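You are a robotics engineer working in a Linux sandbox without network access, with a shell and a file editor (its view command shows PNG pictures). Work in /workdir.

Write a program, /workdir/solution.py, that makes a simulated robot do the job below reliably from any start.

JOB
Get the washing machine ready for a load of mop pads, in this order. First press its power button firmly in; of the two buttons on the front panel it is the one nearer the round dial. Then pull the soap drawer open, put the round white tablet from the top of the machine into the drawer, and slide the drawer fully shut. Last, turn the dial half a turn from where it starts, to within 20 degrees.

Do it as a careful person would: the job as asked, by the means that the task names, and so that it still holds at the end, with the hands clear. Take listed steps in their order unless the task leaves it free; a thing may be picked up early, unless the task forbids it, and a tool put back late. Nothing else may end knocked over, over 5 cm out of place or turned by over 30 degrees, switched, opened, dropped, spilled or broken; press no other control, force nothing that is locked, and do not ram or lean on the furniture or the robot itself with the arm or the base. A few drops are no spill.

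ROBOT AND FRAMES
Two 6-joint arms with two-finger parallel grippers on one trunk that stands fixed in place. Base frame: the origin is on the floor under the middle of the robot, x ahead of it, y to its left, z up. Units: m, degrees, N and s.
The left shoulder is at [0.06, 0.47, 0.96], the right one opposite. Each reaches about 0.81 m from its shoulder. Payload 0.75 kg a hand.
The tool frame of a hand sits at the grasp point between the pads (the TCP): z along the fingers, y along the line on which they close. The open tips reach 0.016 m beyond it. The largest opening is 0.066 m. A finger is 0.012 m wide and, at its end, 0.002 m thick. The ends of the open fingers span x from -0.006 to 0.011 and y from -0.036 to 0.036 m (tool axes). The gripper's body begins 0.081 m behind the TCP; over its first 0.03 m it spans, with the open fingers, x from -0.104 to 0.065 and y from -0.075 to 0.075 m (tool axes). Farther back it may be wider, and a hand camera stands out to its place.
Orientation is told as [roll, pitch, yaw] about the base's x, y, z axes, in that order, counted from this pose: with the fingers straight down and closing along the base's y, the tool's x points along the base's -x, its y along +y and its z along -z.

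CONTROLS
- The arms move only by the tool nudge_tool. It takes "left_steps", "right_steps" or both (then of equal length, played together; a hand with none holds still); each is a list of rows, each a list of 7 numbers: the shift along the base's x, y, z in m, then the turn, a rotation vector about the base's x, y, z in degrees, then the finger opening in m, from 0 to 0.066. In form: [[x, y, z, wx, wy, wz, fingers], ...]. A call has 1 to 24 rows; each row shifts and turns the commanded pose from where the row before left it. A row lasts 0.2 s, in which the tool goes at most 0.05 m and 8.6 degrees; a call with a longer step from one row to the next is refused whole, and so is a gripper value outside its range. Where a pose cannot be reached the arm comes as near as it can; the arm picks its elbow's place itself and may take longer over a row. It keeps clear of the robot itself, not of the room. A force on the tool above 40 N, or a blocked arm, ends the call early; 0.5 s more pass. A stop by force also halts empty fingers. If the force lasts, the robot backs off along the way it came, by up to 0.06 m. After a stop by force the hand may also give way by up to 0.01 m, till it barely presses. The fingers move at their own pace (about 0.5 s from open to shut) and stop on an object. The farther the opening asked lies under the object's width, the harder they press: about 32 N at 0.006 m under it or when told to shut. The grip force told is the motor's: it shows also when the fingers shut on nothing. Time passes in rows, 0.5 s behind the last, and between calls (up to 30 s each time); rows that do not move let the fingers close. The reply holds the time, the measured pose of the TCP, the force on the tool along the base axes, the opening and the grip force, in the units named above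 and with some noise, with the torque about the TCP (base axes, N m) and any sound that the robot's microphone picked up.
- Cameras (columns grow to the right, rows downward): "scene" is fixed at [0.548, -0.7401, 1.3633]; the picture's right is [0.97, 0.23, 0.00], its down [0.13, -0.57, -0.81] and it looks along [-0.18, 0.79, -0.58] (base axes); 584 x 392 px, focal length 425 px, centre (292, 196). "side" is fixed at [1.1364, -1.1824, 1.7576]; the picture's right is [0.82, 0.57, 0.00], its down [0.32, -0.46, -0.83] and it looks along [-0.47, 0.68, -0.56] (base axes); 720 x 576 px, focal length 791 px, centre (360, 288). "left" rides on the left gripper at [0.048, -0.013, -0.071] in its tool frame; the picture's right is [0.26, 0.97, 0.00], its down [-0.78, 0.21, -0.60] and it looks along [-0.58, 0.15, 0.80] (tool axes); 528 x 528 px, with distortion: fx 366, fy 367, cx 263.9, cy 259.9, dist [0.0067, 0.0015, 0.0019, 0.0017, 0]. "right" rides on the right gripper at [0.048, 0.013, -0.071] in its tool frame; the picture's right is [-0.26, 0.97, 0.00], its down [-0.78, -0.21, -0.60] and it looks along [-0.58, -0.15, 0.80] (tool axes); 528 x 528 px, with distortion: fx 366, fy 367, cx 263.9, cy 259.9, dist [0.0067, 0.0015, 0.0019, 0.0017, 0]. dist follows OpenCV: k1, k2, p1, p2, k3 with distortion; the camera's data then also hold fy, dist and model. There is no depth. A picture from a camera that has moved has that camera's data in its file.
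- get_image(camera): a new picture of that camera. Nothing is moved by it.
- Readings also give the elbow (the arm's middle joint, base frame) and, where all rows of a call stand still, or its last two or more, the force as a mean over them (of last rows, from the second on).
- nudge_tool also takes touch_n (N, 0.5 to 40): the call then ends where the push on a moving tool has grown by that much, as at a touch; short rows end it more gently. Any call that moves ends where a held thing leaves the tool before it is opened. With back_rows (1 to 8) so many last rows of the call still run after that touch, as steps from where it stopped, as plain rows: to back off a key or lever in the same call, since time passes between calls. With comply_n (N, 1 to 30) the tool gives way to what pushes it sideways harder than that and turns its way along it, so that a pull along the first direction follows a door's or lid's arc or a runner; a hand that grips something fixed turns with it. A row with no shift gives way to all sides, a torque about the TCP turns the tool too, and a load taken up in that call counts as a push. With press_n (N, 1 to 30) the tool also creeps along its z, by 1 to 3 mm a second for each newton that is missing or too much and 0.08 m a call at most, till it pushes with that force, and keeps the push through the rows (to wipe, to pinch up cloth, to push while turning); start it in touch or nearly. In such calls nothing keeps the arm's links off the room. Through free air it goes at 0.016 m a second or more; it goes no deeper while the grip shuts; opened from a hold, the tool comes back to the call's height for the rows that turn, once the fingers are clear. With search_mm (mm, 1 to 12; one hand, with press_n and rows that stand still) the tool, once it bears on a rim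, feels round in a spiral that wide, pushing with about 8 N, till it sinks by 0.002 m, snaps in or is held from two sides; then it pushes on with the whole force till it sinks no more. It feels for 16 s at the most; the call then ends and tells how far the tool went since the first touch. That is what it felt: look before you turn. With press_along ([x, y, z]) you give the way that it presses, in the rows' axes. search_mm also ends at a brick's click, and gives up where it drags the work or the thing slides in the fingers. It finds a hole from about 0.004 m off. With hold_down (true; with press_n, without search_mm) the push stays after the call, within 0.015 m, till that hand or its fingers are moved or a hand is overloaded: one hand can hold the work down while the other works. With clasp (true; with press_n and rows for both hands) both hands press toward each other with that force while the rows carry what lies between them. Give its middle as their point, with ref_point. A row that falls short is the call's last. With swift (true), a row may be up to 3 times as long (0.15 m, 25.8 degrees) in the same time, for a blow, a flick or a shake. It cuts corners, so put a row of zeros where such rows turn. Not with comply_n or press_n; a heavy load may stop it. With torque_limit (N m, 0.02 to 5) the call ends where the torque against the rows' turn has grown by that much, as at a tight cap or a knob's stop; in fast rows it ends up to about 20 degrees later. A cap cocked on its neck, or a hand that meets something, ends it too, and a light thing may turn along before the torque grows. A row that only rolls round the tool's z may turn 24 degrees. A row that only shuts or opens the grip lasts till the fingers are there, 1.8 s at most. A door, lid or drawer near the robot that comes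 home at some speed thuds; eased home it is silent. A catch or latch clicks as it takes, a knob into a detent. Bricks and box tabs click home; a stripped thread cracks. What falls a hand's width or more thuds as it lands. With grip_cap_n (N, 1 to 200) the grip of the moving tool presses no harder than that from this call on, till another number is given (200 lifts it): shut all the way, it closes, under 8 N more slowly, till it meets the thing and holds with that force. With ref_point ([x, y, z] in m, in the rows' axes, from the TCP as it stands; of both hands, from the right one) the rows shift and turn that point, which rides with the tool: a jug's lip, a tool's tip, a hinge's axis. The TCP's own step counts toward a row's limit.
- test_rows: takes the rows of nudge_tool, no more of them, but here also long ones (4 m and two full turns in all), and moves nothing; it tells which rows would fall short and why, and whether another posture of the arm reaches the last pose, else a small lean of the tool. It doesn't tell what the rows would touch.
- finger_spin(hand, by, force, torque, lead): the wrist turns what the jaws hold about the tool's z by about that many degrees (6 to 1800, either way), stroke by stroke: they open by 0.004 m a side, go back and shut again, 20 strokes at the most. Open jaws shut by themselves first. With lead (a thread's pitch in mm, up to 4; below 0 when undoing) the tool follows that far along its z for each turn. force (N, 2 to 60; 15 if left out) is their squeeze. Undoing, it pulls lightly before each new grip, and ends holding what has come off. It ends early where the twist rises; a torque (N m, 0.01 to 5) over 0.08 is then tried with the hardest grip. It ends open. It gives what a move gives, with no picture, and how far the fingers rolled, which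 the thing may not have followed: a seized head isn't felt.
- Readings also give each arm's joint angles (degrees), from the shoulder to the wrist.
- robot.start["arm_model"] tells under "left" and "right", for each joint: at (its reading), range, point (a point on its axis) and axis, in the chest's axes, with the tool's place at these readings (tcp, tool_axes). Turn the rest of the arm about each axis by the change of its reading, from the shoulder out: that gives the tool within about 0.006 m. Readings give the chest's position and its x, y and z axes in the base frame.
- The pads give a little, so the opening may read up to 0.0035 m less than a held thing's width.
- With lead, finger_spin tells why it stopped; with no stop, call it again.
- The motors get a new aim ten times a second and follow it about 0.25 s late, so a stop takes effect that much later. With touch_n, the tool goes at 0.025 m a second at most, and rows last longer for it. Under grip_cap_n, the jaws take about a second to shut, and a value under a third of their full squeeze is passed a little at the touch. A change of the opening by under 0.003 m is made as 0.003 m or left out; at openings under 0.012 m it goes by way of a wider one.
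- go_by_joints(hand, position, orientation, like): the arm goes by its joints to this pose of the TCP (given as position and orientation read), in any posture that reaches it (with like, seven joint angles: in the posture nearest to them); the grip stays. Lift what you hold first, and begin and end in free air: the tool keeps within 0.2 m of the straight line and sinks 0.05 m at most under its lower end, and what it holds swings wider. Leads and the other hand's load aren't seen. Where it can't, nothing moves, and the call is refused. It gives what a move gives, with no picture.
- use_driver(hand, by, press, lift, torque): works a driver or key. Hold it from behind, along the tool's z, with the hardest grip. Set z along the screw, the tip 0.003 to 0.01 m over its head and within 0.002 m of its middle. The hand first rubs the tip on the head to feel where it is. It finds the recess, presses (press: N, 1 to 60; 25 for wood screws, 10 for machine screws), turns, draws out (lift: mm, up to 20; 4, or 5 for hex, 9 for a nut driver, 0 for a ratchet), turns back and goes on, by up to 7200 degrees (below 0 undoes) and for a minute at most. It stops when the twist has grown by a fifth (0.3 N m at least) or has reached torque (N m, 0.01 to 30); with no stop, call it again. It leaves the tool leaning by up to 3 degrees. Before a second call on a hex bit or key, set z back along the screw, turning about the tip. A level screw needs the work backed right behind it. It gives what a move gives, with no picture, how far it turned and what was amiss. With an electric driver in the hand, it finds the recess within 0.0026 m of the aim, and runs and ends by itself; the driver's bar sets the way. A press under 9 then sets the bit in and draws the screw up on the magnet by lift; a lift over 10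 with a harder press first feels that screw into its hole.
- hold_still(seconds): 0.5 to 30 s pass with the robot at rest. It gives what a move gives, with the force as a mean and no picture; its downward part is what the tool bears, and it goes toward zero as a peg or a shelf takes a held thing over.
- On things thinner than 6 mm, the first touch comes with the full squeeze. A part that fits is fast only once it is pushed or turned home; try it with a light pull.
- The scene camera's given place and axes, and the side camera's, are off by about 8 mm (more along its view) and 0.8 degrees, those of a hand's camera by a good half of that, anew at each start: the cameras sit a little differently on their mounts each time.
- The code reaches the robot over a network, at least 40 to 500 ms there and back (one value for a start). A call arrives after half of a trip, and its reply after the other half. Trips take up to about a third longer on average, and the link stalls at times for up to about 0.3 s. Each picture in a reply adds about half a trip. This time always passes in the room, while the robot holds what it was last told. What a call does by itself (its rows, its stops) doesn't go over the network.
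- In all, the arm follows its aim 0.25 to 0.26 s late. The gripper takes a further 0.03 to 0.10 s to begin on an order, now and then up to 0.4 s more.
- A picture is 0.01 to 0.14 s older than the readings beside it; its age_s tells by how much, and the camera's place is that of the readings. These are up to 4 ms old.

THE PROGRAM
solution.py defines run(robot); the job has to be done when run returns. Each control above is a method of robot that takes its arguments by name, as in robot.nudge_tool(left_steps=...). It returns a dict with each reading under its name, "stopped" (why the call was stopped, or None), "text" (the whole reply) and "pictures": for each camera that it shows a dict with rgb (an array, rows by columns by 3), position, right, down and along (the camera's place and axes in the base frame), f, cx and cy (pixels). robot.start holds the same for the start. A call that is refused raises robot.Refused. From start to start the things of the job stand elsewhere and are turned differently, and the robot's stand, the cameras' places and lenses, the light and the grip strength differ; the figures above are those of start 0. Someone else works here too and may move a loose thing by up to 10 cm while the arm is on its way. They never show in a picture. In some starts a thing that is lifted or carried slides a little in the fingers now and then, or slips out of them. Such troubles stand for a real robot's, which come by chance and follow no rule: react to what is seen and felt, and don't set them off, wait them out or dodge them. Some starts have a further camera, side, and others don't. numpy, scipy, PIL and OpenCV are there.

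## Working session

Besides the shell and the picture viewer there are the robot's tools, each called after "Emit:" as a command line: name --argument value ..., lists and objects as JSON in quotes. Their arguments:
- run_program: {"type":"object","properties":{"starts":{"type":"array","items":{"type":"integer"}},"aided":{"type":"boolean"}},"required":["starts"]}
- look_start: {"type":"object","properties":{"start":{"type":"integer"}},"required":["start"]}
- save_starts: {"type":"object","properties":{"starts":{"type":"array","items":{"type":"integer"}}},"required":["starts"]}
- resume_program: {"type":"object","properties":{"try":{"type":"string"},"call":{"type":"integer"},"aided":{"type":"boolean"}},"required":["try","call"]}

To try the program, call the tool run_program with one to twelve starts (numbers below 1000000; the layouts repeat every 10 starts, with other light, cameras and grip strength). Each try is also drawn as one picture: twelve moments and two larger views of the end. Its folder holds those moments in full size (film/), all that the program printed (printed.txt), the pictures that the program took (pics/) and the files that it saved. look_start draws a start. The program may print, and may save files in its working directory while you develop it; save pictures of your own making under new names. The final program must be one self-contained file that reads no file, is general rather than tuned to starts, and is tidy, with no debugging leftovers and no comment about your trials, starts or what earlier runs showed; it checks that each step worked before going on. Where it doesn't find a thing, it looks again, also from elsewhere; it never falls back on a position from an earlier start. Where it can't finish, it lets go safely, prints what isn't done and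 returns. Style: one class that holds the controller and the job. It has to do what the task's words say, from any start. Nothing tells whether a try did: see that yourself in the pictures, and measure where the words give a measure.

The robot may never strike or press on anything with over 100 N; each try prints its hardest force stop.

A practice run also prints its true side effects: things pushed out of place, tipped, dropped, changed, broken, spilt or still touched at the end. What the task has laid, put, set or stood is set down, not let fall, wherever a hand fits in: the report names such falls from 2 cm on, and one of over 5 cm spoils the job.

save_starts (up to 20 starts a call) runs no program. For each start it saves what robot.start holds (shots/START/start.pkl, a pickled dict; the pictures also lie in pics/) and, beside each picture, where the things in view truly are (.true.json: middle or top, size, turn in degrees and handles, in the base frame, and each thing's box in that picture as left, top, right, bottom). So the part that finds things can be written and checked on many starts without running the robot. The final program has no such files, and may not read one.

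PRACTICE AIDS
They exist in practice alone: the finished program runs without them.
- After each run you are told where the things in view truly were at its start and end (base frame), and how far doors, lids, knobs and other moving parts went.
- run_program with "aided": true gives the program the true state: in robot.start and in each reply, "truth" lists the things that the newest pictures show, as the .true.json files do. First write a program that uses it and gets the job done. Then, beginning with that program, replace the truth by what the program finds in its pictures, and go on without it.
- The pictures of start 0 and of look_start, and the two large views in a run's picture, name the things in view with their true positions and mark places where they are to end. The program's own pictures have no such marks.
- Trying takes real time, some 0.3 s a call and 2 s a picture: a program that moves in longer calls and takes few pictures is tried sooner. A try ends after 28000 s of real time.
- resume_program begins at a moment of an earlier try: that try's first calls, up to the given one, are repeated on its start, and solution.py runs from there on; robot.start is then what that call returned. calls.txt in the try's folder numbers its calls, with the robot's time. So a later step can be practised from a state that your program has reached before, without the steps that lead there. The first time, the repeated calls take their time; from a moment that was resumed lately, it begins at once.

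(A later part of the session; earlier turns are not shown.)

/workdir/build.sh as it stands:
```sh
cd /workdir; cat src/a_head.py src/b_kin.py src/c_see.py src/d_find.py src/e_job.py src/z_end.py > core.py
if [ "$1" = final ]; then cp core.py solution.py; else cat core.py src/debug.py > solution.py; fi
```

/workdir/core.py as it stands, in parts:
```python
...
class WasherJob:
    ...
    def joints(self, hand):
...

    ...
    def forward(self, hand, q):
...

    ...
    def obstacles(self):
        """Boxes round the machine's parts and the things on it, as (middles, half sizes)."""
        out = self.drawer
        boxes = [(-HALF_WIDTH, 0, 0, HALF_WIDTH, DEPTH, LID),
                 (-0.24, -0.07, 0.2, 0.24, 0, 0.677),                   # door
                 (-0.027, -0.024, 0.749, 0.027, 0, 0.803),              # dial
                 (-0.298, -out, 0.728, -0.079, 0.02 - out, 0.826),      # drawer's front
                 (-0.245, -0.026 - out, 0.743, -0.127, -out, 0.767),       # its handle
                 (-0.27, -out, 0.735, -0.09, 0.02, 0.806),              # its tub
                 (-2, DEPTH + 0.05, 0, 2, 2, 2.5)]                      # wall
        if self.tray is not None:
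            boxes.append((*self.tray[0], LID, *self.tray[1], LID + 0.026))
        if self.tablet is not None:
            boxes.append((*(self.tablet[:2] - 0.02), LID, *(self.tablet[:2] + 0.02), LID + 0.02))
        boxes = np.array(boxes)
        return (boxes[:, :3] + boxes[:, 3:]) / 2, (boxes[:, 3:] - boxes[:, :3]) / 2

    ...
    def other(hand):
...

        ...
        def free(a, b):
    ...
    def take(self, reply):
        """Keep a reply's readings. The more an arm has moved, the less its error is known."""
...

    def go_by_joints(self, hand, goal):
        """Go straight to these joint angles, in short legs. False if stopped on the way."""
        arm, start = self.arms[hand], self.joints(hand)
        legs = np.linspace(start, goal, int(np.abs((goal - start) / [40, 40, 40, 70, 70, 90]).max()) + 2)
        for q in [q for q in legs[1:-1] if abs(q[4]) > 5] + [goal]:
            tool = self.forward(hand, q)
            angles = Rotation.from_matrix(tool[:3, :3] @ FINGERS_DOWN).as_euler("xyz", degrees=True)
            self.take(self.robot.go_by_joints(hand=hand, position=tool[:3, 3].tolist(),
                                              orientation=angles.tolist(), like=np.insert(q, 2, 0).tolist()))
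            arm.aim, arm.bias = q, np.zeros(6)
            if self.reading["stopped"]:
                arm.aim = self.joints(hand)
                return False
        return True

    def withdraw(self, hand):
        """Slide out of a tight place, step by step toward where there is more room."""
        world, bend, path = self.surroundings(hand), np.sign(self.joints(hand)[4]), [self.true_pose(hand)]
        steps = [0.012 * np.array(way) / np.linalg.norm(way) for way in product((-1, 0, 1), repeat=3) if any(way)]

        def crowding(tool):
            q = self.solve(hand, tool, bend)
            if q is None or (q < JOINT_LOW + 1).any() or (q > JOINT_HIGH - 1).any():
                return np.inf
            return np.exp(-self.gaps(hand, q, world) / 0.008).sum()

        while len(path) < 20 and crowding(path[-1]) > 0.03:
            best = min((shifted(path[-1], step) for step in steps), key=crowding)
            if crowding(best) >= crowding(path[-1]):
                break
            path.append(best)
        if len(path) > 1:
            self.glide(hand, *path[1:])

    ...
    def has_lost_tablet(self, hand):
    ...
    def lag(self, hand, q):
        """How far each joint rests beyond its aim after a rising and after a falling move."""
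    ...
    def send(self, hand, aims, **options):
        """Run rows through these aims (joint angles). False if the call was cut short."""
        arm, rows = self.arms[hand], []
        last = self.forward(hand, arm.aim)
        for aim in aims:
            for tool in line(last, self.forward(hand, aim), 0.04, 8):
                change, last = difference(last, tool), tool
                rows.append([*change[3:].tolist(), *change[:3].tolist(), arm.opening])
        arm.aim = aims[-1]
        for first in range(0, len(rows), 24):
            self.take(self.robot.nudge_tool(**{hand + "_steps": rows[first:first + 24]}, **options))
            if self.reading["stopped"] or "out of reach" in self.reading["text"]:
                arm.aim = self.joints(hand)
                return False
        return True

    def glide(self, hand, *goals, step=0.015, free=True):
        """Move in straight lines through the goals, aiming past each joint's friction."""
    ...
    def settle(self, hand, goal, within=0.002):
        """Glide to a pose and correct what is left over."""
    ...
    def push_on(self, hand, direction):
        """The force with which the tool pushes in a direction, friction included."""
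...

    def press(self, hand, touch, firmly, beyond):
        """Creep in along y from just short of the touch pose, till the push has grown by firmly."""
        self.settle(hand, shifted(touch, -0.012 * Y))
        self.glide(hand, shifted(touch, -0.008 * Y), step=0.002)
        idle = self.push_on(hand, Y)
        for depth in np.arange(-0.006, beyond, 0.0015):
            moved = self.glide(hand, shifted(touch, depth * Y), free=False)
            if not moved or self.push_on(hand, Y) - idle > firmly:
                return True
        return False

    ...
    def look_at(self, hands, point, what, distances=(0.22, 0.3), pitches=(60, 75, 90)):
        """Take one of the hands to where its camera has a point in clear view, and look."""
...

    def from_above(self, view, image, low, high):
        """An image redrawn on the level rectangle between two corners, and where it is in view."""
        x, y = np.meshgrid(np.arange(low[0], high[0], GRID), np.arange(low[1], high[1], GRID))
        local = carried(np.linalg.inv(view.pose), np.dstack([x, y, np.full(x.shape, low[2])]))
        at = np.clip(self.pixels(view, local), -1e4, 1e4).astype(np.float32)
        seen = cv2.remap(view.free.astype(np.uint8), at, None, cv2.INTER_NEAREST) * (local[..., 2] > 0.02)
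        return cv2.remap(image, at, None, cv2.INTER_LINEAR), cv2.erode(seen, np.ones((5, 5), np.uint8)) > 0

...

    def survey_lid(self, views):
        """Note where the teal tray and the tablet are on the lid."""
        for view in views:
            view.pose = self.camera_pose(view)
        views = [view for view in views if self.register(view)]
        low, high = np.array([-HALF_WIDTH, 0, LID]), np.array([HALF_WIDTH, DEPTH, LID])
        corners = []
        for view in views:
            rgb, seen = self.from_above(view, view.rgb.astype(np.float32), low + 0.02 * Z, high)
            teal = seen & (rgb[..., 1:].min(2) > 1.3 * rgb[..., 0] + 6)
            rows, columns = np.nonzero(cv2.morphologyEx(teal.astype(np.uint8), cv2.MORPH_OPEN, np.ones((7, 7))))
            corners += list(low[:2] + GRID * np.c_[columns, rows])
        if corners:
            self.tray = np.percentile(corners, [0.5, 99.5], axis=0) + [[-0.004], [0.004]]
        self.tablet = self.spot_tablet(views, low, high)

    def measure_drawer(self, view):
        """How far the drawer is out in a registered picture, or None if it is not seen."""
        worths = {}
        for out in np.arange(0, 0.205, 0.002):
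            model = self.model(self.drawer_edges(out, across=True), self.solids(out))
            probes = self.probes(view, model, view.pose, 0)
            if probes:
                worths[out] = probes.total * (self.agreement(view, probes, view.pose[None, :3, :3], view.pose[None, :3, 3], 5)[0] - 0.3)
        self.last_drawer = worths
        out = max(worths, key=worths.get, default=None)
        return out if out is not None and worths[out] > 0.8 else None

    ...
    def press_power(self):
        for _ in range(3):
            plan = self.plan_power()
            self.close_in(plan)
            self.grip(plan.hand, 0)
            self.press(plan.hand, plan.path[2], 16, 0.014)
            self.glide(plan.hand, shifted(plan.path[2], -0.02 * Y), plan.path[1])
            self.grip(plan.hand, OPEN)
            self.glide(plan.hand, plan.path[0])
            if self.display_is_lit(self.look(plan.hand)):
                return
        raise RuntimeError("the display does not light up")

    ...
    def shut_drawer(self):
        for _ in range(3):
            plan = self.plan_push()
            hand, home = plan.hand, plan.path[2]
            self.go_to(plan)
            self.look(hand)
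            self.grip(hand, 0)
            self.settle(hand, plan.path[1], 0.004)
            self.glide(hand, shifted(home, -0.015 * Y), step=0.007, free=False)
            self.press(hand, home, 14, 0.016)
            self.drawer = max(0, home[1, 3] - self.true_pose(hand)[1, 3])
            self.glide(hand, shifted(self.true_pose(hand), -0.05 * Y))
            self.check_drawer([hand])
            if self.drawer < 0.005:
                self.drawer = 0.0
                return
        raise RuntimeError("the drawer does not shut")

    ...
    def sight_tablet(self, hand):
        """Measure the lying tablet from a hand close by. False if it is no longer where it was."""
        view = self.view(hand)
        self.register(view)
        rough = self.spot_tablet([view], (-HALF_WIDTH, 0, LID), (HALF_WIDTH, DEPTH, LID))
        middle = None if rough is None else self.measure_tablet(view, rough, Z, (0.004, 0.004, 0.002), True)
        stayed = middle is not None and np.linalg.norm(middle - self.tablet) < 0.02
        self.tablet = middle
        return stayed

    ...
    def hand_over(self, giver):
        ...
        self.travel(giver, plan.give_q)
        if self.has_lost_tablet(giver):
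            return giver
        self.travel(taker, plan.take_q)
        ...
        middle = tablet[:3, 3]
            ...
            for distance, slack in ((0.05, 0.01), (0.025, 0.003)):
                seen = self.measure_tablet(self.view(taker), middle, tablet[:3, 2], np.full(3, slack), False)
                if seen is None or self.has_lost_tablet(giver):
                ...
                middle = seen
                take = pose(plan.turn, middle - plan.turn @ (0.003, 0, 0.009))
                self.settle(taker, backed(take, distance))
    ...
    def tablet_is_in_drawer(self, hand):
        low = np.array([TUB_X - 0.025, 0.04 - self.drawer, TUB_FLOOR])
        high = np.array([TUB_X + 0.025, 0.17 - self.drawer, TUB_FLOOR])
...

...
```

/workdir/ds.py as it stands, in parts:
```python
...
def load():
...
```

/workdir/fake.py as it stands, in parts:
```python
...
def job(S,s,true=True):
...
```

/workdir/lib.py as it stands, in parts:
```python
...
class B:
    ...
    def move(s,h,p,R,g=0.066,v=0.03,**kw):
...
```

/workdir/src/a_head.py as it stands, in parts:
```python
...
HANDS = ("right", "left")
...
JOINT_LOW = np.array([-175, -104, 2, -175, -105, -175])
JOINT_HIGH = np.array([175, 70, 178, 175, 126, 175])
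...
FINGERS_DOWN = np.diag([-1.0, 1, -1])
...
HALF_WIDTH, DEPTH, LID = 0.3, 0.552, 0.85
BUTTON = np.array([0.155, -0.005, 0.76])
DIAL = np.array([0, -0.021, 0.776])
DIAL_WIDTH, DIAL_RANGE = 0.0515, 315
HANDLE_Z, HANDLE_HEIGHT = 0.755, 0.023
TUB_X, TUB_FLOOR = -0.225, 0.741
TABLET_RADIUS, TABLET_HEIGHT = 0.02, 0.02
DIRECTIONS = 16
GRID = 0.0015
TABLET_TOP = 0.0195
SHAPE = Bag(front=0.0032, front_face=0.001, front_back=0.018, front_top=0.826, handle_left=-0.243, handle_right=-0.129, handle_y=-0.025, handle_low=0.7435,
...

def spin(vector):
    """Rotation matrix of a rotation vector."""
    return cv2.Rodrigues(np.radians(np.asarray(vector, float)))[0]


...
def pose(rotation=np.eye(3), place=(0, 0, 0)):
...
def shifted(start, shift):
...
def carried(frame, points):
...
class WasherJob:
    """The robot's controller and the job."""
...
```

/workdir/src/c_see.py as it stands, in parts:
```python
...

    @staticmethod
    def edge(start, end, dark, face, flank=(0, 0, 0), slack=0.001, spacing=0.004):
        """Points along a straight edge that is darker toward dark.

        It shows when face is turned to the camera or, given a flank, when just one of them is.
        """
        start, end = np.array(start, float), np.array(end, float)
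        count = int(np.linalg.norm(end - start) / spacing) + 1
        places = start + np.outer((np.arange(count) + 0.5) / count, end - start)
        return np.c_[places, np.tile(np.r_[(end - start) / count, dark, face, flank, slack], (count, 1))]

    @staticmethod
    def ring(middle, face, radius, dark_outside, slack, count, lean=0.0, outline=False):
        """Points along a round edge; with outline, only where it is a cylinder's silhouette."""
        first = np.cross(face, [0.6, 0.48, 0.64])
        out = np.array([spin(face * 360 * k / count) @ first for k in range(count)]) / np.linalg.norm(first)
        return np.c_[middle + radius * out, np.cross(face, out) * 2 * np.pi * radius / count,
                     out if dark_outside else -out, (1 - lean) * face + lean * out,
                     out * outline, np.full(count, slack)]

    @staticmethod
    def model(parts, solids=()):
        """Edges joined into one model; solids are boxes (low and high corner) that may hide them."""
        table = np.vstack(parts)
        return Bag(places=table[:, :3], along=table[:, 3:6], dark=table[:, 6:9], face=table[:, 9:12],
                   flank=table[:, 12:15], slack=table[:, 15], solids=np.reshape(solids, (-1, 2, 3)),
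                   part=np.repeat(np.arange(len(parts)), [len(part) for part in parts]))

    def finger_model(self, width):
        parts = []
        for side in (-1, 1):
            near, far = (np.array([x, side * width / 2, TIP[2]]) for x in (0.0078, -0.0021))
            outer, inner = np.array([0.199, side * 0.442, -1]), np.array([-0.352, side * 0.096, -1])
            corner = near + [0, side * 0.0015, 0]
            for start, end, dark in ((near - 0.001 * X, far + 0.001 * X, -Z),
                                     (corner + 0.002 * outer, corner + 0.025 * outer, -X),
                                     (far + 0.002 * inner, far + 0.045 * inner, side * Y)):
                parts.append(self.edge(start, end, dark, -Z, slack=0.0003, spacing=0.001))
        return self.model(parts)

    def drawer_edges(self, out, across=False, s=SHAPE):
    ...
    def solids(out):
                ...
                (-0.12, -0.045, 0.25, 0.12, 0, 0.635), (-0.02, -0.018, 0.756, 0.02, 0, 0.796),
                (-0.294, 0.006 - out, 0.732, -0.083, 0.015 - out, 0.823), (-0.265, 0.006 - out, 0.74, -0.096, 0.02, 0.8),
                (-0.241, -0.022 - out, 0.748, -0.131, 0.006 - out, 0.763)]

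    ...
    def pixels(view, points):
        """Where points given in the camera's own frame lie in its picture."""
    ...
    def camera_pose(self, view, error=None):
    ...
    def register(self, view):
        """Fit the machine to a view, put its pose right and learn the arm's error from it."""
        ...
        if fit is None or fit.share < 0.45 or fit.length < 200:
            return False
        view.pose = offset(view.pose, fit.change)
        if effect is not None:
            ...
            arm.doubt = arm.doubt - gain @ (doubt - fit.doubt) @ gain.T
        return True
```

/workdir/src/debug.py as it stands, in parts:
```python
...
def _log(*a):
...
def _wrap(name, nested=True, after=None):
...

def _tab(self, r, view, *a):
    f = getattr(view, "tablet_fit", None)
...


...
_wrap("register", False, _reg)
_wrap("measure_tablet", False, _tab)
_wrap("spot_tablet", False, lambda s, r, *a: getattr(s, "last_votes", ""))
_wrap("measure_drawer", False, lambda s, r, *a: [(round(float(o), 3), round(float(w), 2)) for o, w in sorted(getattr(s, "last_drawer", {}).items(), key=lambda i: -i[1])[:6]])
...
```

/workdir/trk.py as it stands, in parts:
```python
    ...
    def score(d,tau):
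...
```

View /workdir/pics/m.png

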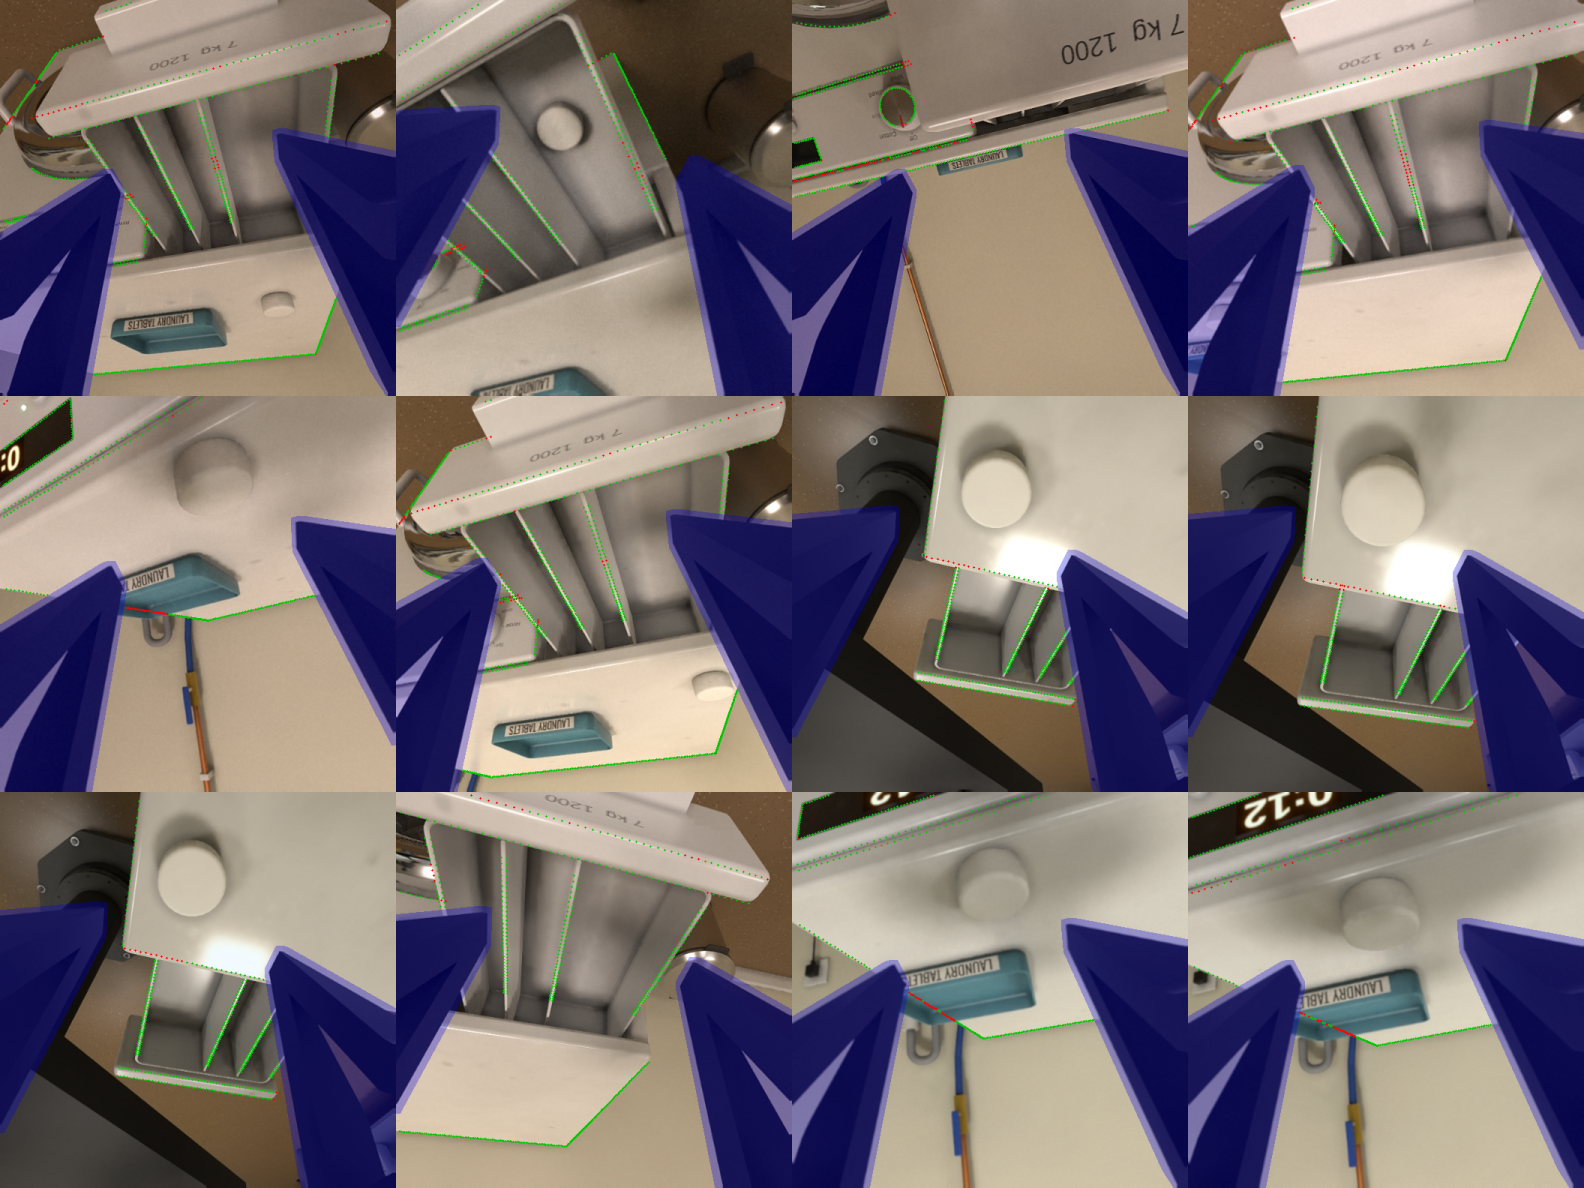

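```bash
cd /workdir && python3 - <<'EOF'
import re
def sub(p,a,b,n=1):
    s=open(p).read(); assert a in s,(p,a); open(p,'w').write(s.replace(a,b) if n==0 else s.replace(a,b,n))
def between(p,a,b,new):
    s=open(p).read(); i=s.index(a); k=s.index(b,i); open(p,'w').write(s[:i]+new+s[k:])
open('ed.py','w').write('''def sub(p,a,b,n=1):
    p='src/'+p; s=open(p).read(); assert a in s,(p,a); open(p,'w').write(s.replace(a,b) if n==0 else s.replace(a,b,n))
def between(p,a,b,new):
    p='src/'+p; s=open(p).read(); i=s.index(a); k=s.index(b,i) if b else len(s); open(p,'w').write(s[:i]+new+s[k:])
''')
between('src/a_head.py','TABLET_TOP = ','\n\ndef spin','''SHAPE = Bag(front=0.005, front_face=-0.0009, front_back=0.0157, front_top=0.8247, handle_left=-0.243, handle_right=-0.129, handle_y=-0.0245, handle_low=0.7425,
            drawer_left=-0.293, drawer_right=-0.08, panel_top=0.8263, panel_low=0.7284, wall0=-0.2729, wall1=-0.1857, wall2=-0.1414, wall3=-0.099, dy=0.0, dl=0.1301, dr=0.2773, db=0.7816, dt=0.812,
            wall=0.003, rim=0.814, lid_low=0.8294, body_top=0.7257, panel_left=-0.0762, dial_y=-0.0195, dial_r=0.0208)
''')
sub('src/a_head.py','TUB_X, TUB_FLOOR = -0.225','TUB_X, TUB_FLOOR = -0.227')
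sub('src/a_head.py','HANDLE_HEIGHT = 0.755','HANDLE_HEIGHT = 0.754')
sub('src/a_head.py','DIAL = np.array([0, -0.021, 0.776])','DIAL = np.array([0, -0.02, 0.776])')
sub('src/b_kin.py','(-0.27, -out, 0.735, -0.09, 0.02, 0.806), ','(-0.275, -out, 0.735, -0.097, 0.02, 0.815),')
sub('src/c_see.py','(-0.265, 0.006 - out, 0.74, -0.096, 0.02, 0.8)','(-0.271, 0.006 - out, 0.74, -0.101, 0.02, 0.809)')
sub('src/c_see.py','(-0.294, 0.006 - out, 0.732, -0.083, 0.015 - out, 0.823)','(-0.294, 0.007 - out, 0.732, -0.083, 0.014 - out, 0.822)')
between('src/d_find.py','    def from_above','    def survey_lid','''    @staticmethod
    def on_level(view, height, low, high):
        """Every third pixel that shows a level rectangle steeply enough: rows, columns and places."""
        rows, columns = (3 * index for index in np.nonzero(view.free[::3, ::3]))
        rays = np.c_[(np.c_[columns, rows] - view.centre) / view.focus, np.ones(len(rows))] @ view.pose[:3, :3].T
        rays /= np.linalg.norm(rays, axis=1, keepdims=True)
        places = view.pose[:3, 3] + rays * (height - view.pose[2, 3]) / np.minimum(rays[:, 2:], -0.01)
        inside = (places[:, :2] > low).all(1) & (places[:, :2] < high).all(1)
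        inside &= (rays[:, 2] < -0.25) & (view.pose[2, 3] > height)
        return rows[inside], columns[inside], places[inside]

    @staticmethod
    def find_grain(view, distance):
        """Give the view its fine edges, whatever their contrast: by doubled angle, and by direction."""
        def blur(image, width):
            return cv2.GaussianBlur(image, (0, 0), width * np.clip(0.25 / distance, 1, 2))

        fine = blur(view.light, 0.6) - blur(view.light, 3)
        dx, dy = cv2.Sobel(fine, cv2.CV_32F, 1, 0), cv2.Sobel(fine, cv2.CV_32F, 0, 1)
        energy = dx * dx + dy * dy
        usual = 0.3 * blur(energy, 1) + 0.7 * blur(energy, 3.5) + 0.3 * np.median(energy) + 1e-9
        view.grain = view.free[..., None] * np.dstack([
            blur(dx * dx - dy * dy, 1) / usual, blur(2 * dx * dy, 1) / usual, dx / usual ** 0.5, dy / usual ** 0.5])

    def tablet_scores(self, view, middles, axis):
        """How well a view shows the tablet at each of many places: about 1 if clearly, 0.5 by chance.

        The outline is made of the near face's rim, the far face's visible arc and the two flanks.
        """
        rays = (view.pose[:3, 3] - middles)[:, None]
        height = (rays @ axis)[..., None]
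        up, near = axis * np.sign(height), rays - height * axis
        reach = np.linalg.norm(near, axis=2, keepdims=True)
        near, side = near / reach, np.cross(up, near / reach)
        flank = np.arccos(np.minimum(1, TABLET_RADIUS / reach))
        angle = (np.r_[np.linspace(-np.pi, np.pi, 24, endpoint=False), np.zeros(17)][:, None]
                 + np.r_[np.zeros(24), np.linspace(-1, 1, 11), np.repeat([-1, 1], 3)][:, None] * flank)
        level = np.r_[np.full(24, 0.92), np.full(11, -0.92), [-0.6, 0, 0.6] * 2][:, None] * TABLET_HEIGHT / 2
        places = middles[:, None] + level * up + 0.97 * TABLET_RADIUS * (np.cos(angle) * near + np.sin(angle) * side)
        along = np.cos(angle) * side - np.sin(angle) * near
        along[:, 35:] = up
        at, ahead = (self.pixels(view, carried(np.linalg.inv(view.pose), places + step * along)) for step in (0, 0.001))
        u, v = np.moveaxis((ahead - at) / (np.linalg.norm(ahead - at, axis=2, keepdims=True) + 1e-9), 2, 0)
        grain = cv2.remap(view.grain, np.clip(at, -9, 1e4).astype(np.float32), None, cv2.INTER_LINEAR)
        aligned = (v * v - u * u) * grain[..., 0] - 2 * u * v * grain[..., 1]
        brighter_face = (v * grain[..., 2] - u * grain[..., 3])[:, 7:18]
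        return 0.8 * aligned.mean(1) + 0.2 * brighter_face.mean(1)

    def measure_tablet(self, view, guess, axis, slack, count=200):
        """The place within about slack of a guess where a view shows the tablet best, and its score."""
        tries = guess + self.random.normal(size=(3 * count, 3)) * slack
        for stage in range(6):
            scores = self.tablet_scores(view, tries, axis)
            order = np.argsort(0.015 * (((tries - guess) / slack) ** 2).sum(1) - scores)[:15]
            best = Bag(middle=tries[order[0]], score=scores[order[0]], view=view)
            a, b, c = tries[order[self.random.integers(0, 15, (3, count))]]
            tries = np.vstack([tries[order], a + 0.5 * (b - c) * self.random.normal(size=(count, 1))
                               + self.random.normal(size=(count, 3)) * slack * 0.2 * 0.6 ** stage])
        return best

    def spot_tablet(self, views, floor, low, high):
        """The middle of the tablet, lying on a floor between two corners; None if it is not seen."""
        found = []
        for view in views:
            places = self.on_level(view, floor + TABLET_HEIGHT / 2, low, high)[2]
            if not len(places):
                continue
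            self.find_grain(view, view.pose[2, 3] - floor)
            scores = np.concatenate([self.tablet_scores(view, part, Z)
                                     for part in np.array_split(places, len(places) // 5000 + 1)])
            while len(found) < 4 * len(views) and scores.max() > 0.3 and sum(f.view is view for f in found) < 4:
                guess = places[scores.argmax()]
                found.append(self.measure_tablet(view, guess, Z, np.full(3, 0.003)))
                scores[np.linalg.norm(places - guess, axis=1) < 0.03] = 0
        groups = [[other for other in found if other.score > 0.55 and np.linalg.norm(other.middle - one.middle) < 0.022]
                  for one in found]
        group = max(groups, key=lambda group: sum(one.score - 0.55 for one in group), default=[])
        self.last_votes = [(f.view.camera, round(float(f.score), 2), (f.middle * 1000).round(1)) for f in sorted(found, key=lambda f: -f.score)[:4]]
        if sum(one.score - 0.55 for one in group) < 0.16:
            return None
        return max(group, key=lambda one: one.score / np.linalg.norm(one.view.pose[:3, 3] - one.middle)).middle

''')
between('src/d_find.py','    def survey_lid','    def measure_drawer','''    def survey_lid(self, views):
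        """Note where the teal tray and the tablet are on the lid."""
        teal = []
        for view in views:
            view.pose = self.camera_pose(view)
            if self.register(view):
                rgb = view.rgb.astype(float)
                tinted = (rgb[..., 1:].min(2) > 1.3 * rgb[..., 0] + 6).astype(np.uint8)
                rows, columns, places = self.on_level(view, LID + 0.02, *LID_CORNERS)
                teal += list(places[cv2.morphologyEx(tinted, cv2.MORPH_OPEN, np.ones((5, 5)))[rows, columns] > 0, :2])
        if len(teal) > 20:
            self.tray = np.percentile(teal, [0.5, 99.5], axis=0) + [[-0.004], [0.004]]
        self.tablet = self.spot_tablet(views, LID, *LID_CORNERS)

''')
sub('src/a_head.py','BUTTON = ','LID_CORNERS = (-HALF_WIDTH, 0), (HALF_WIDTH, DEPTH)\nBUTTON = ')
sub('src/a_head.py','GRID = 0.0015\n','')
between('src/e_job.py',"        rough = self.spot_tablet([view]","        stayed","        middle = self.spot_tablet([view], LID, *LID_CORNERS)\n")
between('src/e_job.py',"        low = np.array([TUB_X - 0.025","        return False","""        low, high = np.array([TUB_X - 0.035, 0.03 - self.drawer]), np.array([TUB_X + 0.035, 0.17 - self.drawer])
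        for pitches in ((90, 100), (75, 110)):
            view = self.look_at([hand], np.r_[(low + high) / 2, TUB_FLOOR], "the drawer", (0.2, 0.26), pitches)
            if self.spot_tablet([view], TUB_FLOOR, low, high) is not None:
                return True
""")
between('src/e_job.py',"                seen = self.measure_tablet(self.view(taker)","                take = pose(plan.turn","""                view = self.view(taker)
                self.find_grain(view, 0.1)
                seen = self.measure_tablet(view, middle, tablet[:3, 2], np.full(3, slack), 1000)
                if seen.score < 0.55 or self.has_lost_tablet(giver):
                    break
                middle = seen.middle
""")
# motion
between('src/b_kin.py',"    def go_by_joints","    def withdraw",'''    def go_by_joints(self, hand, goal):
        """Go straight to these joint angles, in short legs. False if stopped on the way."""
        arm, start = self.arms[hand], self.joints(hand)
        legs = np.linspace(start, goal, int(np.abs((goal - start) / [40, 40, 40, 70, 70, 90]).max()) + 2)
        arm.bias = np.zeros(6)
        for q in [q for q in legs[1:-1] if abs(q[4]) > 5] + [goal]:
            aim = np.clip(q - np.where(goal > start, *self.lag(hand, q)), JOINT_LOW, JOINT_HIGH)
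            tool = self.forward(hand, aim)
            angles = Rotation.from_matrix(tool[:3, :3] @ FINGERS_DOWN).as_euler("xyz", degrees=True)
            self.take(self.robot.go_by_joints(hand=hand, position=tool[:3, 3].tolist(),
                                              orientation=angles.tolist(), like=np.insert(aim, 2, 0).tolist()))
            if not self.arrived(hand, aim):
                return False
        return True

    def arrived(self, hand, aim):
        """Note the arm's aim after a move. False if the move was cut short, which resets the aim."""
        short = self.reading["stopped"] or "out of reach" in self.reading["text"]
        q = self.joints(hand)
        self.arms[hand].aim = q - np.mean(self.lag(hand, q), axis=0) if short else aim
        return not short

''')
between('src/b_kin.py',"        arm.aim = aims[-1]\n","        return True\n\n    def glide",'''        for first in range(0, len(rows), 24):
            self.take(self.robot.nudge_tool(**{hand + "_steps": rows[first:first + 24]}, **options))
            if not self.arrived(hand, aims[-1]):
                return False
''')
between('src/b_kin.py',"    def press(",'        return False\n','''    def press(self, hand, touch, beyond):
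        """Creep in along y from just short of the touch pose, till the push has grown firm."""
        self.settle(hand, shifted(touch, -0.011 * Y), 0.003)
        pushes = []
        for depth in np.r_[-0.008, -0.006, -0.004, np.arange(-0.002, beyond, 0.001)]:
            moved = self.glide(hand, shifted(touch, depth * Y), free=False)
            pushes.append(self.push_on(hand, Y))
            if not moved or pushes[-1] > min(np.median(pushes) + 11, 30):
                return True
''')
sub('src/e_job.py',"self.press(plan.hand, plan.path[2], 16, 0.014)","self.press(plan.hand, plan.path[2], 0.014)")
sub('src/e_job.py',"self.press(hand, home, 14, 0.016)","self.press(hand, home, 0.016)")
between('src/debug.py',"def _tab(","_view = ",'''def _mark(self, view, best, axis, tag):
    im = view.rgb.copy(); B = np.linalg.inv(view.pose)
    for k in (-1, 1):
        for a in self.pixels(view, carried(B, self.ring(best.middle + k * 0.0092 * axis, axis, 0.0194, True, 0, 48)[:, :3])):
            cv2.circle(im, tuple(int(round(q)) for q in np.clip(a, -99, 999)), 1, (0, 200, 0), -1)
    cv2.putText(im, "%s tablet %.2f" % (view.n, best.score), (5, 20), 0, 0.6, (255, 255, 0), 2)
    cv2.imwrite("ov_%03dt.jpg" % view.n, im[..., ::-1])


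_measure = WasherJob.measure_tablet
def _measure2(self, view, guess, axis, *a):
    best = _measure(self, view, guess, axis, *a)
    if a[1:]: _log("measure_tablet", view.n, best.middle * 1000, "from", guess * 1000, "%.2f" % best.score)
    if view.camera in HANDS and best.score > getattr(view, "top", 0.6 if not a[1:] else -9):
        view.top = best.score; _mark(self, view, best, axis, "")
    return best
WasherJob.measure_tablet = _measure2


''')
sub('src/debug.py','_wrap("measure_tablet", False, _tab)\n','')
EOF
sh build.sh; cat > t2.py <<'EOF'
import core as S,ds,time,numpy as np
from fake import *
j=job(S,0); t=time.time(); R=[]
for d in ds.load():
    v=ds.fat(d)
    if v.true[2]<0.8: m=j.spot_tablet([v],S.TUB_FLOOR,(-0.262,-0.16),(-0.192,-0.02)) if v.true[1]<0 else None
    else: m=j.spot_tablet([v],S.LID,*S.LID_CORNERS)
    dist=np.linalg.norm(v.true-v.pose[:3,3])
    if m is not None and np.linalg.norm(m-v.true)>0.022: print('WRONG',v.name,j.last_votes)
    elif m is None and v.vis: print('missed',v.name,j.last_votes[:2])
    elif m is not None and dist<0.3 and len(R)<400: print(v.name,((m-v.true)*1000).round(1),[x[1] for x in j.last_votes[:2]],end='; ')
    R.append(m is not None)
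print(np.mean(R),(time.time()-t)/len(R))
EOF
python3 t2.py
```

```text
010_start0:14 [-5.9  0.7 -0.2] [1.27, 0.49]; 010_start0:15 [-6.8 -0.1 -1.1] [1.28, 0.47]; 010_start0:18 [-3.5 -5.8 -3.4] [1.37, 0.69]; 010_start2:14 [ 6.9 -2.1  0.8] [0.98, 0.54]; 010_start2:16 [ 6.4 -3.6  1.2] [1.12, 0.65]; WRONG 010_start7:10 [('scene', 0.93, array([-246.6,   70. ,  861.9])), ('scene', 0.41, array([ 29.5, 150.7, 859.5])), ('scene', 0.41, array([-252.8,   18.6,  859.5])), ('scene', 0.33, array([-73.2, 153. , 859.4]))]
010_start7:14 [ 7.6 -4.4 -0.2] [1.39, 0.57]; 010_start7:15 [ 7.3 -4.4 -1.3] [1.39, 0.53]; WRONG 010_start7:16 [('scene', 0.94, array([-246.4,   69.9,  862.2])), ('scene', 0.42, array([ 29.8, 150.7, 859.8])), ('scene', 0.4, array([-252.8,   18.4,  859.2])), ('scene', 0.36, array([-295.4,  273.6,  861.5]))]
010_start7:18 [ 7.5 -3.7 -0.2] [1.37, 0.48]; 010_start7:20 [ 7.5 -3.2 -0.1] [1.38, 0.52]; 010_start7:21 [ 7.2 -3.8 -1.6] [1.36, 0.52]; WRONG 010_start7:22 [('scene', 0.93, array([-246.4,   70. ,  862. ])), ('scene', 0.41, array([-252.5,   18.3,  859.5])), ('scene', 0.4, array([ 29.8, 150.8, 859.5]))]
010_start7:24 [ 7.5 -3.2 -0.3] [1.36, 0.52]; 010_start7:26 [ 7.5 -3.  -0.2] [1.38, 0.52]; 010_start7:27 [ 7.3 -3.8 -1.4] [1.35, 0.53]; WRONG 010_start7:28 [('scene', 0.93, array([-246.3,   69.9,  862.1])), ('scene', 0.41, array([-252.6,   18.5,  859. ])), ('scene', 0.41, array([ 29.9, 150.8, 859.7])), ('scene', 0.36, array([-295.4,  273.4,  861.3]))]
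010_start7:30 [ 7.6 -2.9 -0.1] [1.37]; 010_start7:32 [ 7.4 -2.9 -0.4] [1.38, 0.51]; 010_start7:33 [ 7.2 -3.7 -1.6] [1.35, 0.52]; WRONG 010_start7:34 [('scene', 0.92, array([-246.3,   69.8,  862.2])), ('scene', 0.42, array([ 29.7, 150.5, 859.5])), ('scene', 0.41, array([-252.5,   18.4,  859. ])), ('scene', 0.37, array([-295.1,  273.6,  861.6]))]
010_start7:36 [ 7.5 -3.  -0.3] [1.38, 0.53]; 010_start7:38 [ 7.4 -3.  -0.3] [1.39, 0.52]; 010_start7:39 [ 7.1 -3.3 -1.3] [1.38, 0.52]; WRONG 010_start7:40 [('scene', 0.93, array([-246.6,   69.9,  861.9])), ('scene', 0.43, array([ 29.7, 150.8, 859.4])), ('scene', 0.4, array([-252.7,   18.3,  859.3])), ('scene', 0.35, array([-67.7, 152.4, 860.9]))]
010_start7:42 [ 7.6 -3.2 -0.6] [1.38]; 010_start7:44 [ 7.6 -3.1 -0.7] [1.4, 0.51]; 010_start7:45 [ 7.2 -3.7 -2. ] [1.36, 0.52]; 010_start8:14 [-2.7 -5.3 -0.5] [1.15, 0.67]; 010_start8:15 [-1.6 -6.7 -0.7] [1.01, 0.56]; 010_start8:17 [-2.  -6.  -0.5] [1.28, 0.62]; 010_start8:20 [-1.8 -6.1 -0.4] [1.24, 0.65]; 010_start8:21 [-1.2 -6.8 -0.8] [1.08, 0.57]; 010_start8:23 [-1.5 -5.8 -0.8] [1.28, 0.61]; 010_start8:26 [-1.4 -5.7 -1.1] [1.22, 0.64]; 010_start8:27 [-0.8 -6.5 -1.2] [1.03, 0.56]; 010_start8:29 [-1.3 -6.  -0.7] [1.32, 0.61]; 010_start8:32 [-1.2 -5.6 -1.2] [1.23, 0.63]; 010_start8:33 [-0.7 -6.5 -1.2] [1.04, 0.55]; 010_start8:35 [-0.8 -5.6 -1.2] [1.27, 0.61]; 010_start8:38 [-0.9 -5.7 -1. ] [1.25, 0.63]; 010_start8:39 [-0.4 -5.9 -1.5] [1.04, 0.56]; missed s12right [('right', 0.35, array([228.3, 271. , 860.3])), ('right', 0.34, array([247.2, 137.7, 861.1]))]
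missed s12left [('left', 0.68, array([ 55.9,  21.8, 860.5])), ('left', 0.45, array([-281.5,    8.3,  858.8]))]
missed s13left [('left', 0.66, array([ 67.7,  37.2, 860.7])), ('left', 0.45, array([ 91. , 177. , 860.5]))]
WRONG s16left [('left', 1.15, array([-135.6,  361.6,  858.4])), ('left', 0.44, array([ 92.5, 326.1, 858.6])), ('left', 0.43, array([-276.8,   40.2,  860.1])), ('left', 0.42, array([166.2, 336.7, 859.4]))]
s17left [ 8.  -2.5 -0.1] [1.37, 0.53]; missed s4left [('left', 0.5, array([-279.2,   11.8,  859.7])), ('left', 0.49, array([165.1, 139.4, 860.9]))]
0.6182795698924731 0.10408508649436377
```

```bash
cd /workdir && sed -i 's/for one in group) < 0.16:/for one in group) < 0.22:/' src/d_find.py && sh build.sh && python3 -c "import solution"
```

```text
(no output)
```

Emit:
run_program --starts '[1,2,3,4,5,7,8]' --aided true

```text
start 1: the program ran to its end; ended at 217 s after 152 calls; force stops 0; side effects: none; picture: runs/011_start1/film.png
truly, at the start (base frame, m): washing machine power button middle [0.681, -0.238, 0.76], slid to -0.0 (shut 0.0, open 0.002); washing machine soap drawer middle [0.503, 0.058, 0.77], slid to 0.0 (shut 0.0, open 0.2); laundry tablet middle [0.707, -0.187, 0.86], turned 64.0 degrees; washing machine program dial middle [0.566, -0.134, 0.776], turned to -0.0 degrees (shut 0.0, open 315.0)
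truly, at the end (base frame, m): washing machine power button middle [0.681, -0.238, 0.76], slid to -0.0 (shut 0.0, open 0.002); washing machine soap drawer middle [0.503, 0.058, 0.77], slid to -0.0 (shut 0.0, open 0.2); laundry tablet middle [0.483, 0.101, 0.751], turned -1.0 degrees; washing machine soap drawer inside top [0.488, 0.106, 0.741], turned -45.0 degrees; washing machine program dial middle [0.566, -0.134, 0.776], turned to 179.5 degrees (shut 0.0, open 315.0)
truly, parts that move: washing machine power button slides from 0 (shut) to 2 (open) mm: -0 at the start, -0 to 2 on the way, -0 at the end; washing machine soap drawer slides from 0 (shut) to 200 (open) mm: 0 at the start, 0 to 188.2 on the way, -0 at the end; washing machine program dial turns from 0 (shut) to 315 (open) degrees: -0 at the start, -0 to 179.5 on the way, 179.5 at the end; washing machine start button slides from 0 (shut) to 2 (open) mm: -0 at the start, -0 to -0 on the way, -0 at the end; washing machine door turns from 0 (shut) to 130 (open) degrees: 0 at the start, 0 to 0 on the way, 0 at the end
Done: find the machine.
Done: press the power button.
Done: open the soap drawer.
stopped stopped in row 11 (right hand): the held thing left the tool; the commanded pose is now the measured #71
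Done: put the tablet into the drawer.
Done: shut the drawer.
Done: turn the dial half a turn.
calls 152 views 35 clock 217 cpu 24

start 2: the program ran to its end; ended at 205 s after 120 calls; force stops 0; side effects: none; picture: runs/011_start2/film.png
truly, at the start (base frame, m): washing machine power button middle [0.717, -0.202, 0.76], slid to -0.0 (shut 0.0, open 0.002); washing machine soap drawer middle [0.539, 0.094, 0.77], slid to 0.0 (shut 0.0, open 0.2); laundry tablet middle [0.668, -0.115, 0.86], turned 176.0 degrees; washing machine program dial middle [0.602, -0.098, 0.776], turned to -0.0 degrees (shut 0.0, open 315.0)
truly, at the end (base frame, m): washing machine soap drawer middle [0.539, 0.094, 0.77], slid to -0.0 (shut 0.0, open 0.2); laundry tablet middle [0.528, 0.132, 0.751], turned -73.0 degrees; washing machine program dial middle [0.602, -0.098, 0.776], turned to 180.7 degrees (shut 0.0, open 315.0)
truly, parts that move: washing machine power button slides from 0 (shut) to 2 (open) mm: -0 at the start, -0 to 2 on the way, -0 at the end; washing machine soap drawer slides from 0 (shut) to 200 (open) mm: 0 at the start, 0 to 187.8 on the way, -0 at the end; washing machine program dial turns from 0 (shut) to 315 (open) degrees: -0 at the start, -0 to 180.7 on the way, 180.7 at the end; washing machine start button slides from 0 (shut) to 2 (open) mm: -0 at the start, -0 to -0 on the way, -0 at the end; washing machine door turns from 0 (shut) to 130 (open) degrees: 0 at the start, 0 to 0 on the way, 0 at the end
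Done: find the machine.
Done: press the power button.
Done: open the soap drawer.
Done: put the tablet into the drawer.
Done: shut the drawer.
Done: turn the dial half a turn.
calls 120 views 25 clock 204 cpu 19

start 3: the program ran to its end; ended at 200 s after 124 calls; force stops 1, the hardest at 40 N; side effects: none; picture: runs/011_start3/film.png
truly, at the start (base frame, m): washing machine power button middle [0.681, -0.238, 0.76], slid to -0.0 (shut 0.0, open 0.002); washing machine soap drawer middle [0.503, 0.059, 0.77], slid to 0.0 (shut 0.0, open 0.2); laundry tablet middle [0.656, -0.152, 0.86], turned -57.0 degrees; washing machine program dial middle [0.566, -0.134, 0.776], turned to -0.0 degrees (shut 0.0, open 315.0)
truly, at the end (base frame, m): washing machine power button middle [0.681, -0.238, 0.76], slid to -0.0 (shut 0.0, open 0.002); washing machine soap drawer middle [0.503, 0.059, 0.77], slid to -0.0 (shut 0.0, open 0.2); laundry tablet middle [0.484, 0.099, 0.751], turned -108.0 degrees; washing machine program dial middle [0.566, -0.134, 0.776], turned to 179.3 degrees (shut 0.0, open 315.0)
truly, parts that move: washing machine power button slides from 0 (shut) to 2 (open) mm: -0 at the start, -0 to 2 on the way, -0 at the end; washing machine soap drawer slides from 0 (shut) to 200 (open) mm: 0 at the start, 0 to 187.8 on the way, -0 at the end; washing machine program dial turns from 0 (shut) to 315 (open) degrees: -0 at the start, -0 to 179.3 on the way, 179.3 at the end; washing machine start button slides from 0 (shut) to 2 (open) mm: -0 at the start, -0 to -0 on the way, -0 at the end; washing machine door turns from 0 (shut) to 130 (open) degrees: 0 at the start, 0 to 0 on the way, 0 at the end
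Done: find the machine.
Done: press the power button.
Done: open the soap drawer.
Done: put the tablet into the drawer.
Done: shut the drawer.
stopped stopped in row 1 (right hand): the force on the tool passed its limit at 40 N (the readings are from #117
Done: turn the dial half a turn.
calls 124 views 25 clock 200 cpu 20

start 4: the program ran to its end; ended at 183 s after 124 calls; force stops 0; side effects: none; picture: runs/011_start4/film.png
truly, at the start (base frame, m): washing machine power button middle [0.681, -0.238, 0.76], slid to -0.0 (shut 0.0, open 0.002); washing machine soap drawer middle [0.503, 0.058, 0.77], slid to 0.0 (shut 0.0, open 0.2); laundry tablet middle [0.603, -0.124, 0.86], turned 54.0 degrees; washing machine program dial middle [0.566, -0.134, 0.776], turned to -0.0 degrees (shut 0.0, open 315.0)
truly, at the end (base frame, m): washing machine power button middle [0.681, -0.238, 0.76], slid to -0.0 (shut 0.0, open 0.002); washing machine soap drawer middle [0.503, 0.058, 0.77], slid to -0.0 (shut 0.0, open 0.2); laundry tablet middle [0.488, 0.097, 0.751], turned -1.0 degrees; washing machine program dial middle [0.566, -0.134, 0.776], turned to 179.8 degrees (shut 0.0, open 315.0)
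truly, parts that move: washing machine power button slides from 0 (shut) to 2 (open) mm: -0 at the start, -0 to 2 on the way, -0 at the end; washing machine soap drawer slides from 0 (shut) to 200 (open) mm: 0 at the start, 0 to 187.4 on the way, -0 at the end; washing machine program dial turns from 0 (shut) to 315 (open) degrees: -0 at the start, -0 to 179.8 on the way, 179.8 at the end; washing machine start button slides from 0 (shut) to 2 (open) mm: -0 at the start, -0 to -0 on the way, -0 at the end; washing machine door turns from 0 (shut) to 130 (open) degrees: 0 at the start, 0 to 0 on the way, 0 at the end
Done: find the machine.
Done: press the power button.
Done: open the soap drawer.
Done: put the tablet into the drawer.
Done: shut the drawer.
Done: turn the dial half a turn.
calls 124 views 25 clock 183 cpu 19

start 5: the program ran to its end; ended at 188 s after 129 calls; force stops 2, the hardest at 40 N; side effects: none; picture: runs/011_start5/film.png
truly, at the start (base frame, m): washing machine power button middle [0.717, -0.202, 0.76], slid to -0.0 (shut 0.0, open 0.002); washing machine soap drawer middle [0.539, 0.094, 0.77], slid to 0.0 (shut 0.0, open 0.2); laundry tablet middle [0.612, 0.115, 0.86], turned 121.0 degrees; washing machine program dial middle [0.602, -0.098, 0.776], turned to -0.0 degrees (shut 0.0, open 315.0)
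truly, at the end (base frame, m): washing machine soap drawer middle [0.539, 0.094, 0.77], slid to -0.0 (shut 0.0, open 0.2); laundry tablet middle [0.521, 0.132, 0.751], turned 120.0 degrees; washing machine program dial middle [0.602, -0.098, 0.776], turned to 179.3 degrees (shut 0.0, open 315.0)
truly, parts that move: washing machine power button slides from 0 (shut) to 2 (open) mm: -0 at the start, -0 to 2 on the way, -0 at the end; washing machine soap drawer slides from 0 (shut) to 200 (open) mm: 0 at the start, 0 to 187.2 on the way, -0 at the end; washing machine program dial turns from 0 (shut) to 315 (open) degrees: -0 at the start, -0 to 179.3 on the way, 179.3 at the end; washing machine start button slides from 0 (shut) to 2 (open) mm: -0 at the start, -0 to -0 on the way, -0 at the end; washing machine door turns from 0 (shut) to 130 (open) degrees: 0 at the start, 0 to 0 on the way, 0 at the end
Done: find the machine.
stopped stopped in row 2 (right hand): the force on the tool passed its limit at 40 N (the readings are from #22
Done: press the power button.
Done: open the soap drawer.
Done: put the tablet into the drawer.
stopped stopped in row 1 (right hand): the force on the tool passed its limit at 40 N (the readings are from #100
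Done: shut the drawer.
Done: turn the dial half a turn.
calls 129 views 25 clock 188 cpu 19

start 7: the program ran to its end; ended at 193 s after 128 calls; force stops 0; side effects: none; picture: runs/011_start7/film.png
truly, at the start (base frame, m): washing machine power button middle [0.681, -0.238, 0.76], slid to -0.0 (shut 0.0, open 0.002); washing machine soap drawer middle [0.503, 0.058, 0.77], slid to 0.0 (shut 0.0, open 0.2); laundry tablet middle [0.441, 0.105, 0.86], turned 170.0 degrees; washing machine program dial middle [0.566, -0.134, 0.776], turned to -0.0 degrees (shut 0.0, open 315.0); tablet tray middle [0.681, 0.026, 0.862], turned -135.0 degrees
truly, at the end (base frame, m): washing machine power button middle [0.681, -0.238, 0.76], slid to -0.0 (shut 0.0, open 0.002); washing machine soap drawer middle [0.503, 0.058, 0.77], slid to -0.0 (shut 0.0, open 0.2); laundry tablet middle [0.481, 0.094, 0.751], turned -101.0 degrees; washing machine program dial middle [0.566, -0.134, 0.776], turned to 179.6 degrees (shut 0.0, open 315.0)
truly, parts that move: washing machine power button slides from 0 (shut) to 2 (open) mm: -0 at the start, -0 to 2 on the way, -0 at the end; washing machine soap drawer slides from 0 (shut) to 200 (open) mm: 0 at the start, 0 to 187.4 on the way, -0 at the end; washing machine program dial turns from 0 (shut) to 315 (open) degrees: -0 at the start, -0 to 179.6 on the way, 179.6 at the end; washing machine start button slides from 0 (shut) to 2 (open) mm: -0 at the start, -0 to -0 on the way, -0 at the end; washing machine door turns from 0 (shut) to 130 (open) degrees: 0 at the start, 0 to 0 on the way, 0 at the end
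Done: find the machine.
Done: press the power button.
Done: open the soap drawer.
Done: put the tablet into the drawer.
Done: shut the drawer.
Done: turn the dial half a turn.
calls 128 views 25 clock 193 cpu 19

start 8: the program ran to its end; ended at 307 s after 210 calls; force stops 0; side effects: none; picture: runs/011_start8/film.png
truly, at the start (base frame, m): washing machine power button middle [0.664, -0.2, 0.76], slid to -0.0 (shut 0.0, open 0.002); washing machine soap drawer middle [0.747, 0.135, 0.77], slid to 0.0 (shut 0.0, open 0.2); laundry tablet middle [0.692, -0.215, 0.86], turned -149.0 degrees; washing machine program dial middle [0.656, -0.045, 0.776], turned to -0.0 degrees (shut 0.0, open 315.0)
truly, at the end (base frame, m): washing machine power button middle [0.664, -0.2, 0.76], slid to -0.0 (shut 0.0, open 0.002); washing machine soap drawer middle [0.747, 0.135, 0.77], slid to -0.0 (shut 0.0, open 0.2); laundry tablet middle [0.761, 0.171, 0.751], turned -30.0 degrees; washing machine program dial middle [0.656, -0.045, 0.776], turned to 179.6 degrees (shut 0.0, open 315.0)
truly, parts that move: washing machine power button slides from 0 (shut) to 2 (open) mm: -0 at the start, -0 to 2 on the way, -0 at the end; washing machine soap drawer slides from 0 (shut) to 200 (open) mm: 0 at the start, 0 to 186.7 on the way, -0 at the end; washing machine program dial turns from 0 (shut) to 315 (open) degrees: -0 at the start, -0 to 182.1 on the way, 179.6 at the end; washing machine start button slides from 0 (shut) to 2 (open) mm: -0 at the start, -0 to -0 on the way, -0 at the end; washing machine door turns from 0 (shut) to 130 (open) degrees: 0 at the start, 0 to 0 on the way, 0 at the end
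Done: find the machine.
Done: press the power button.
Done: open the soap drawer.
Done: put the tablet into the drawer.
Done: shut the drawer.
Done: turn the dial half a turn.
calls 210 views 42 clock 307 cpu 28
```

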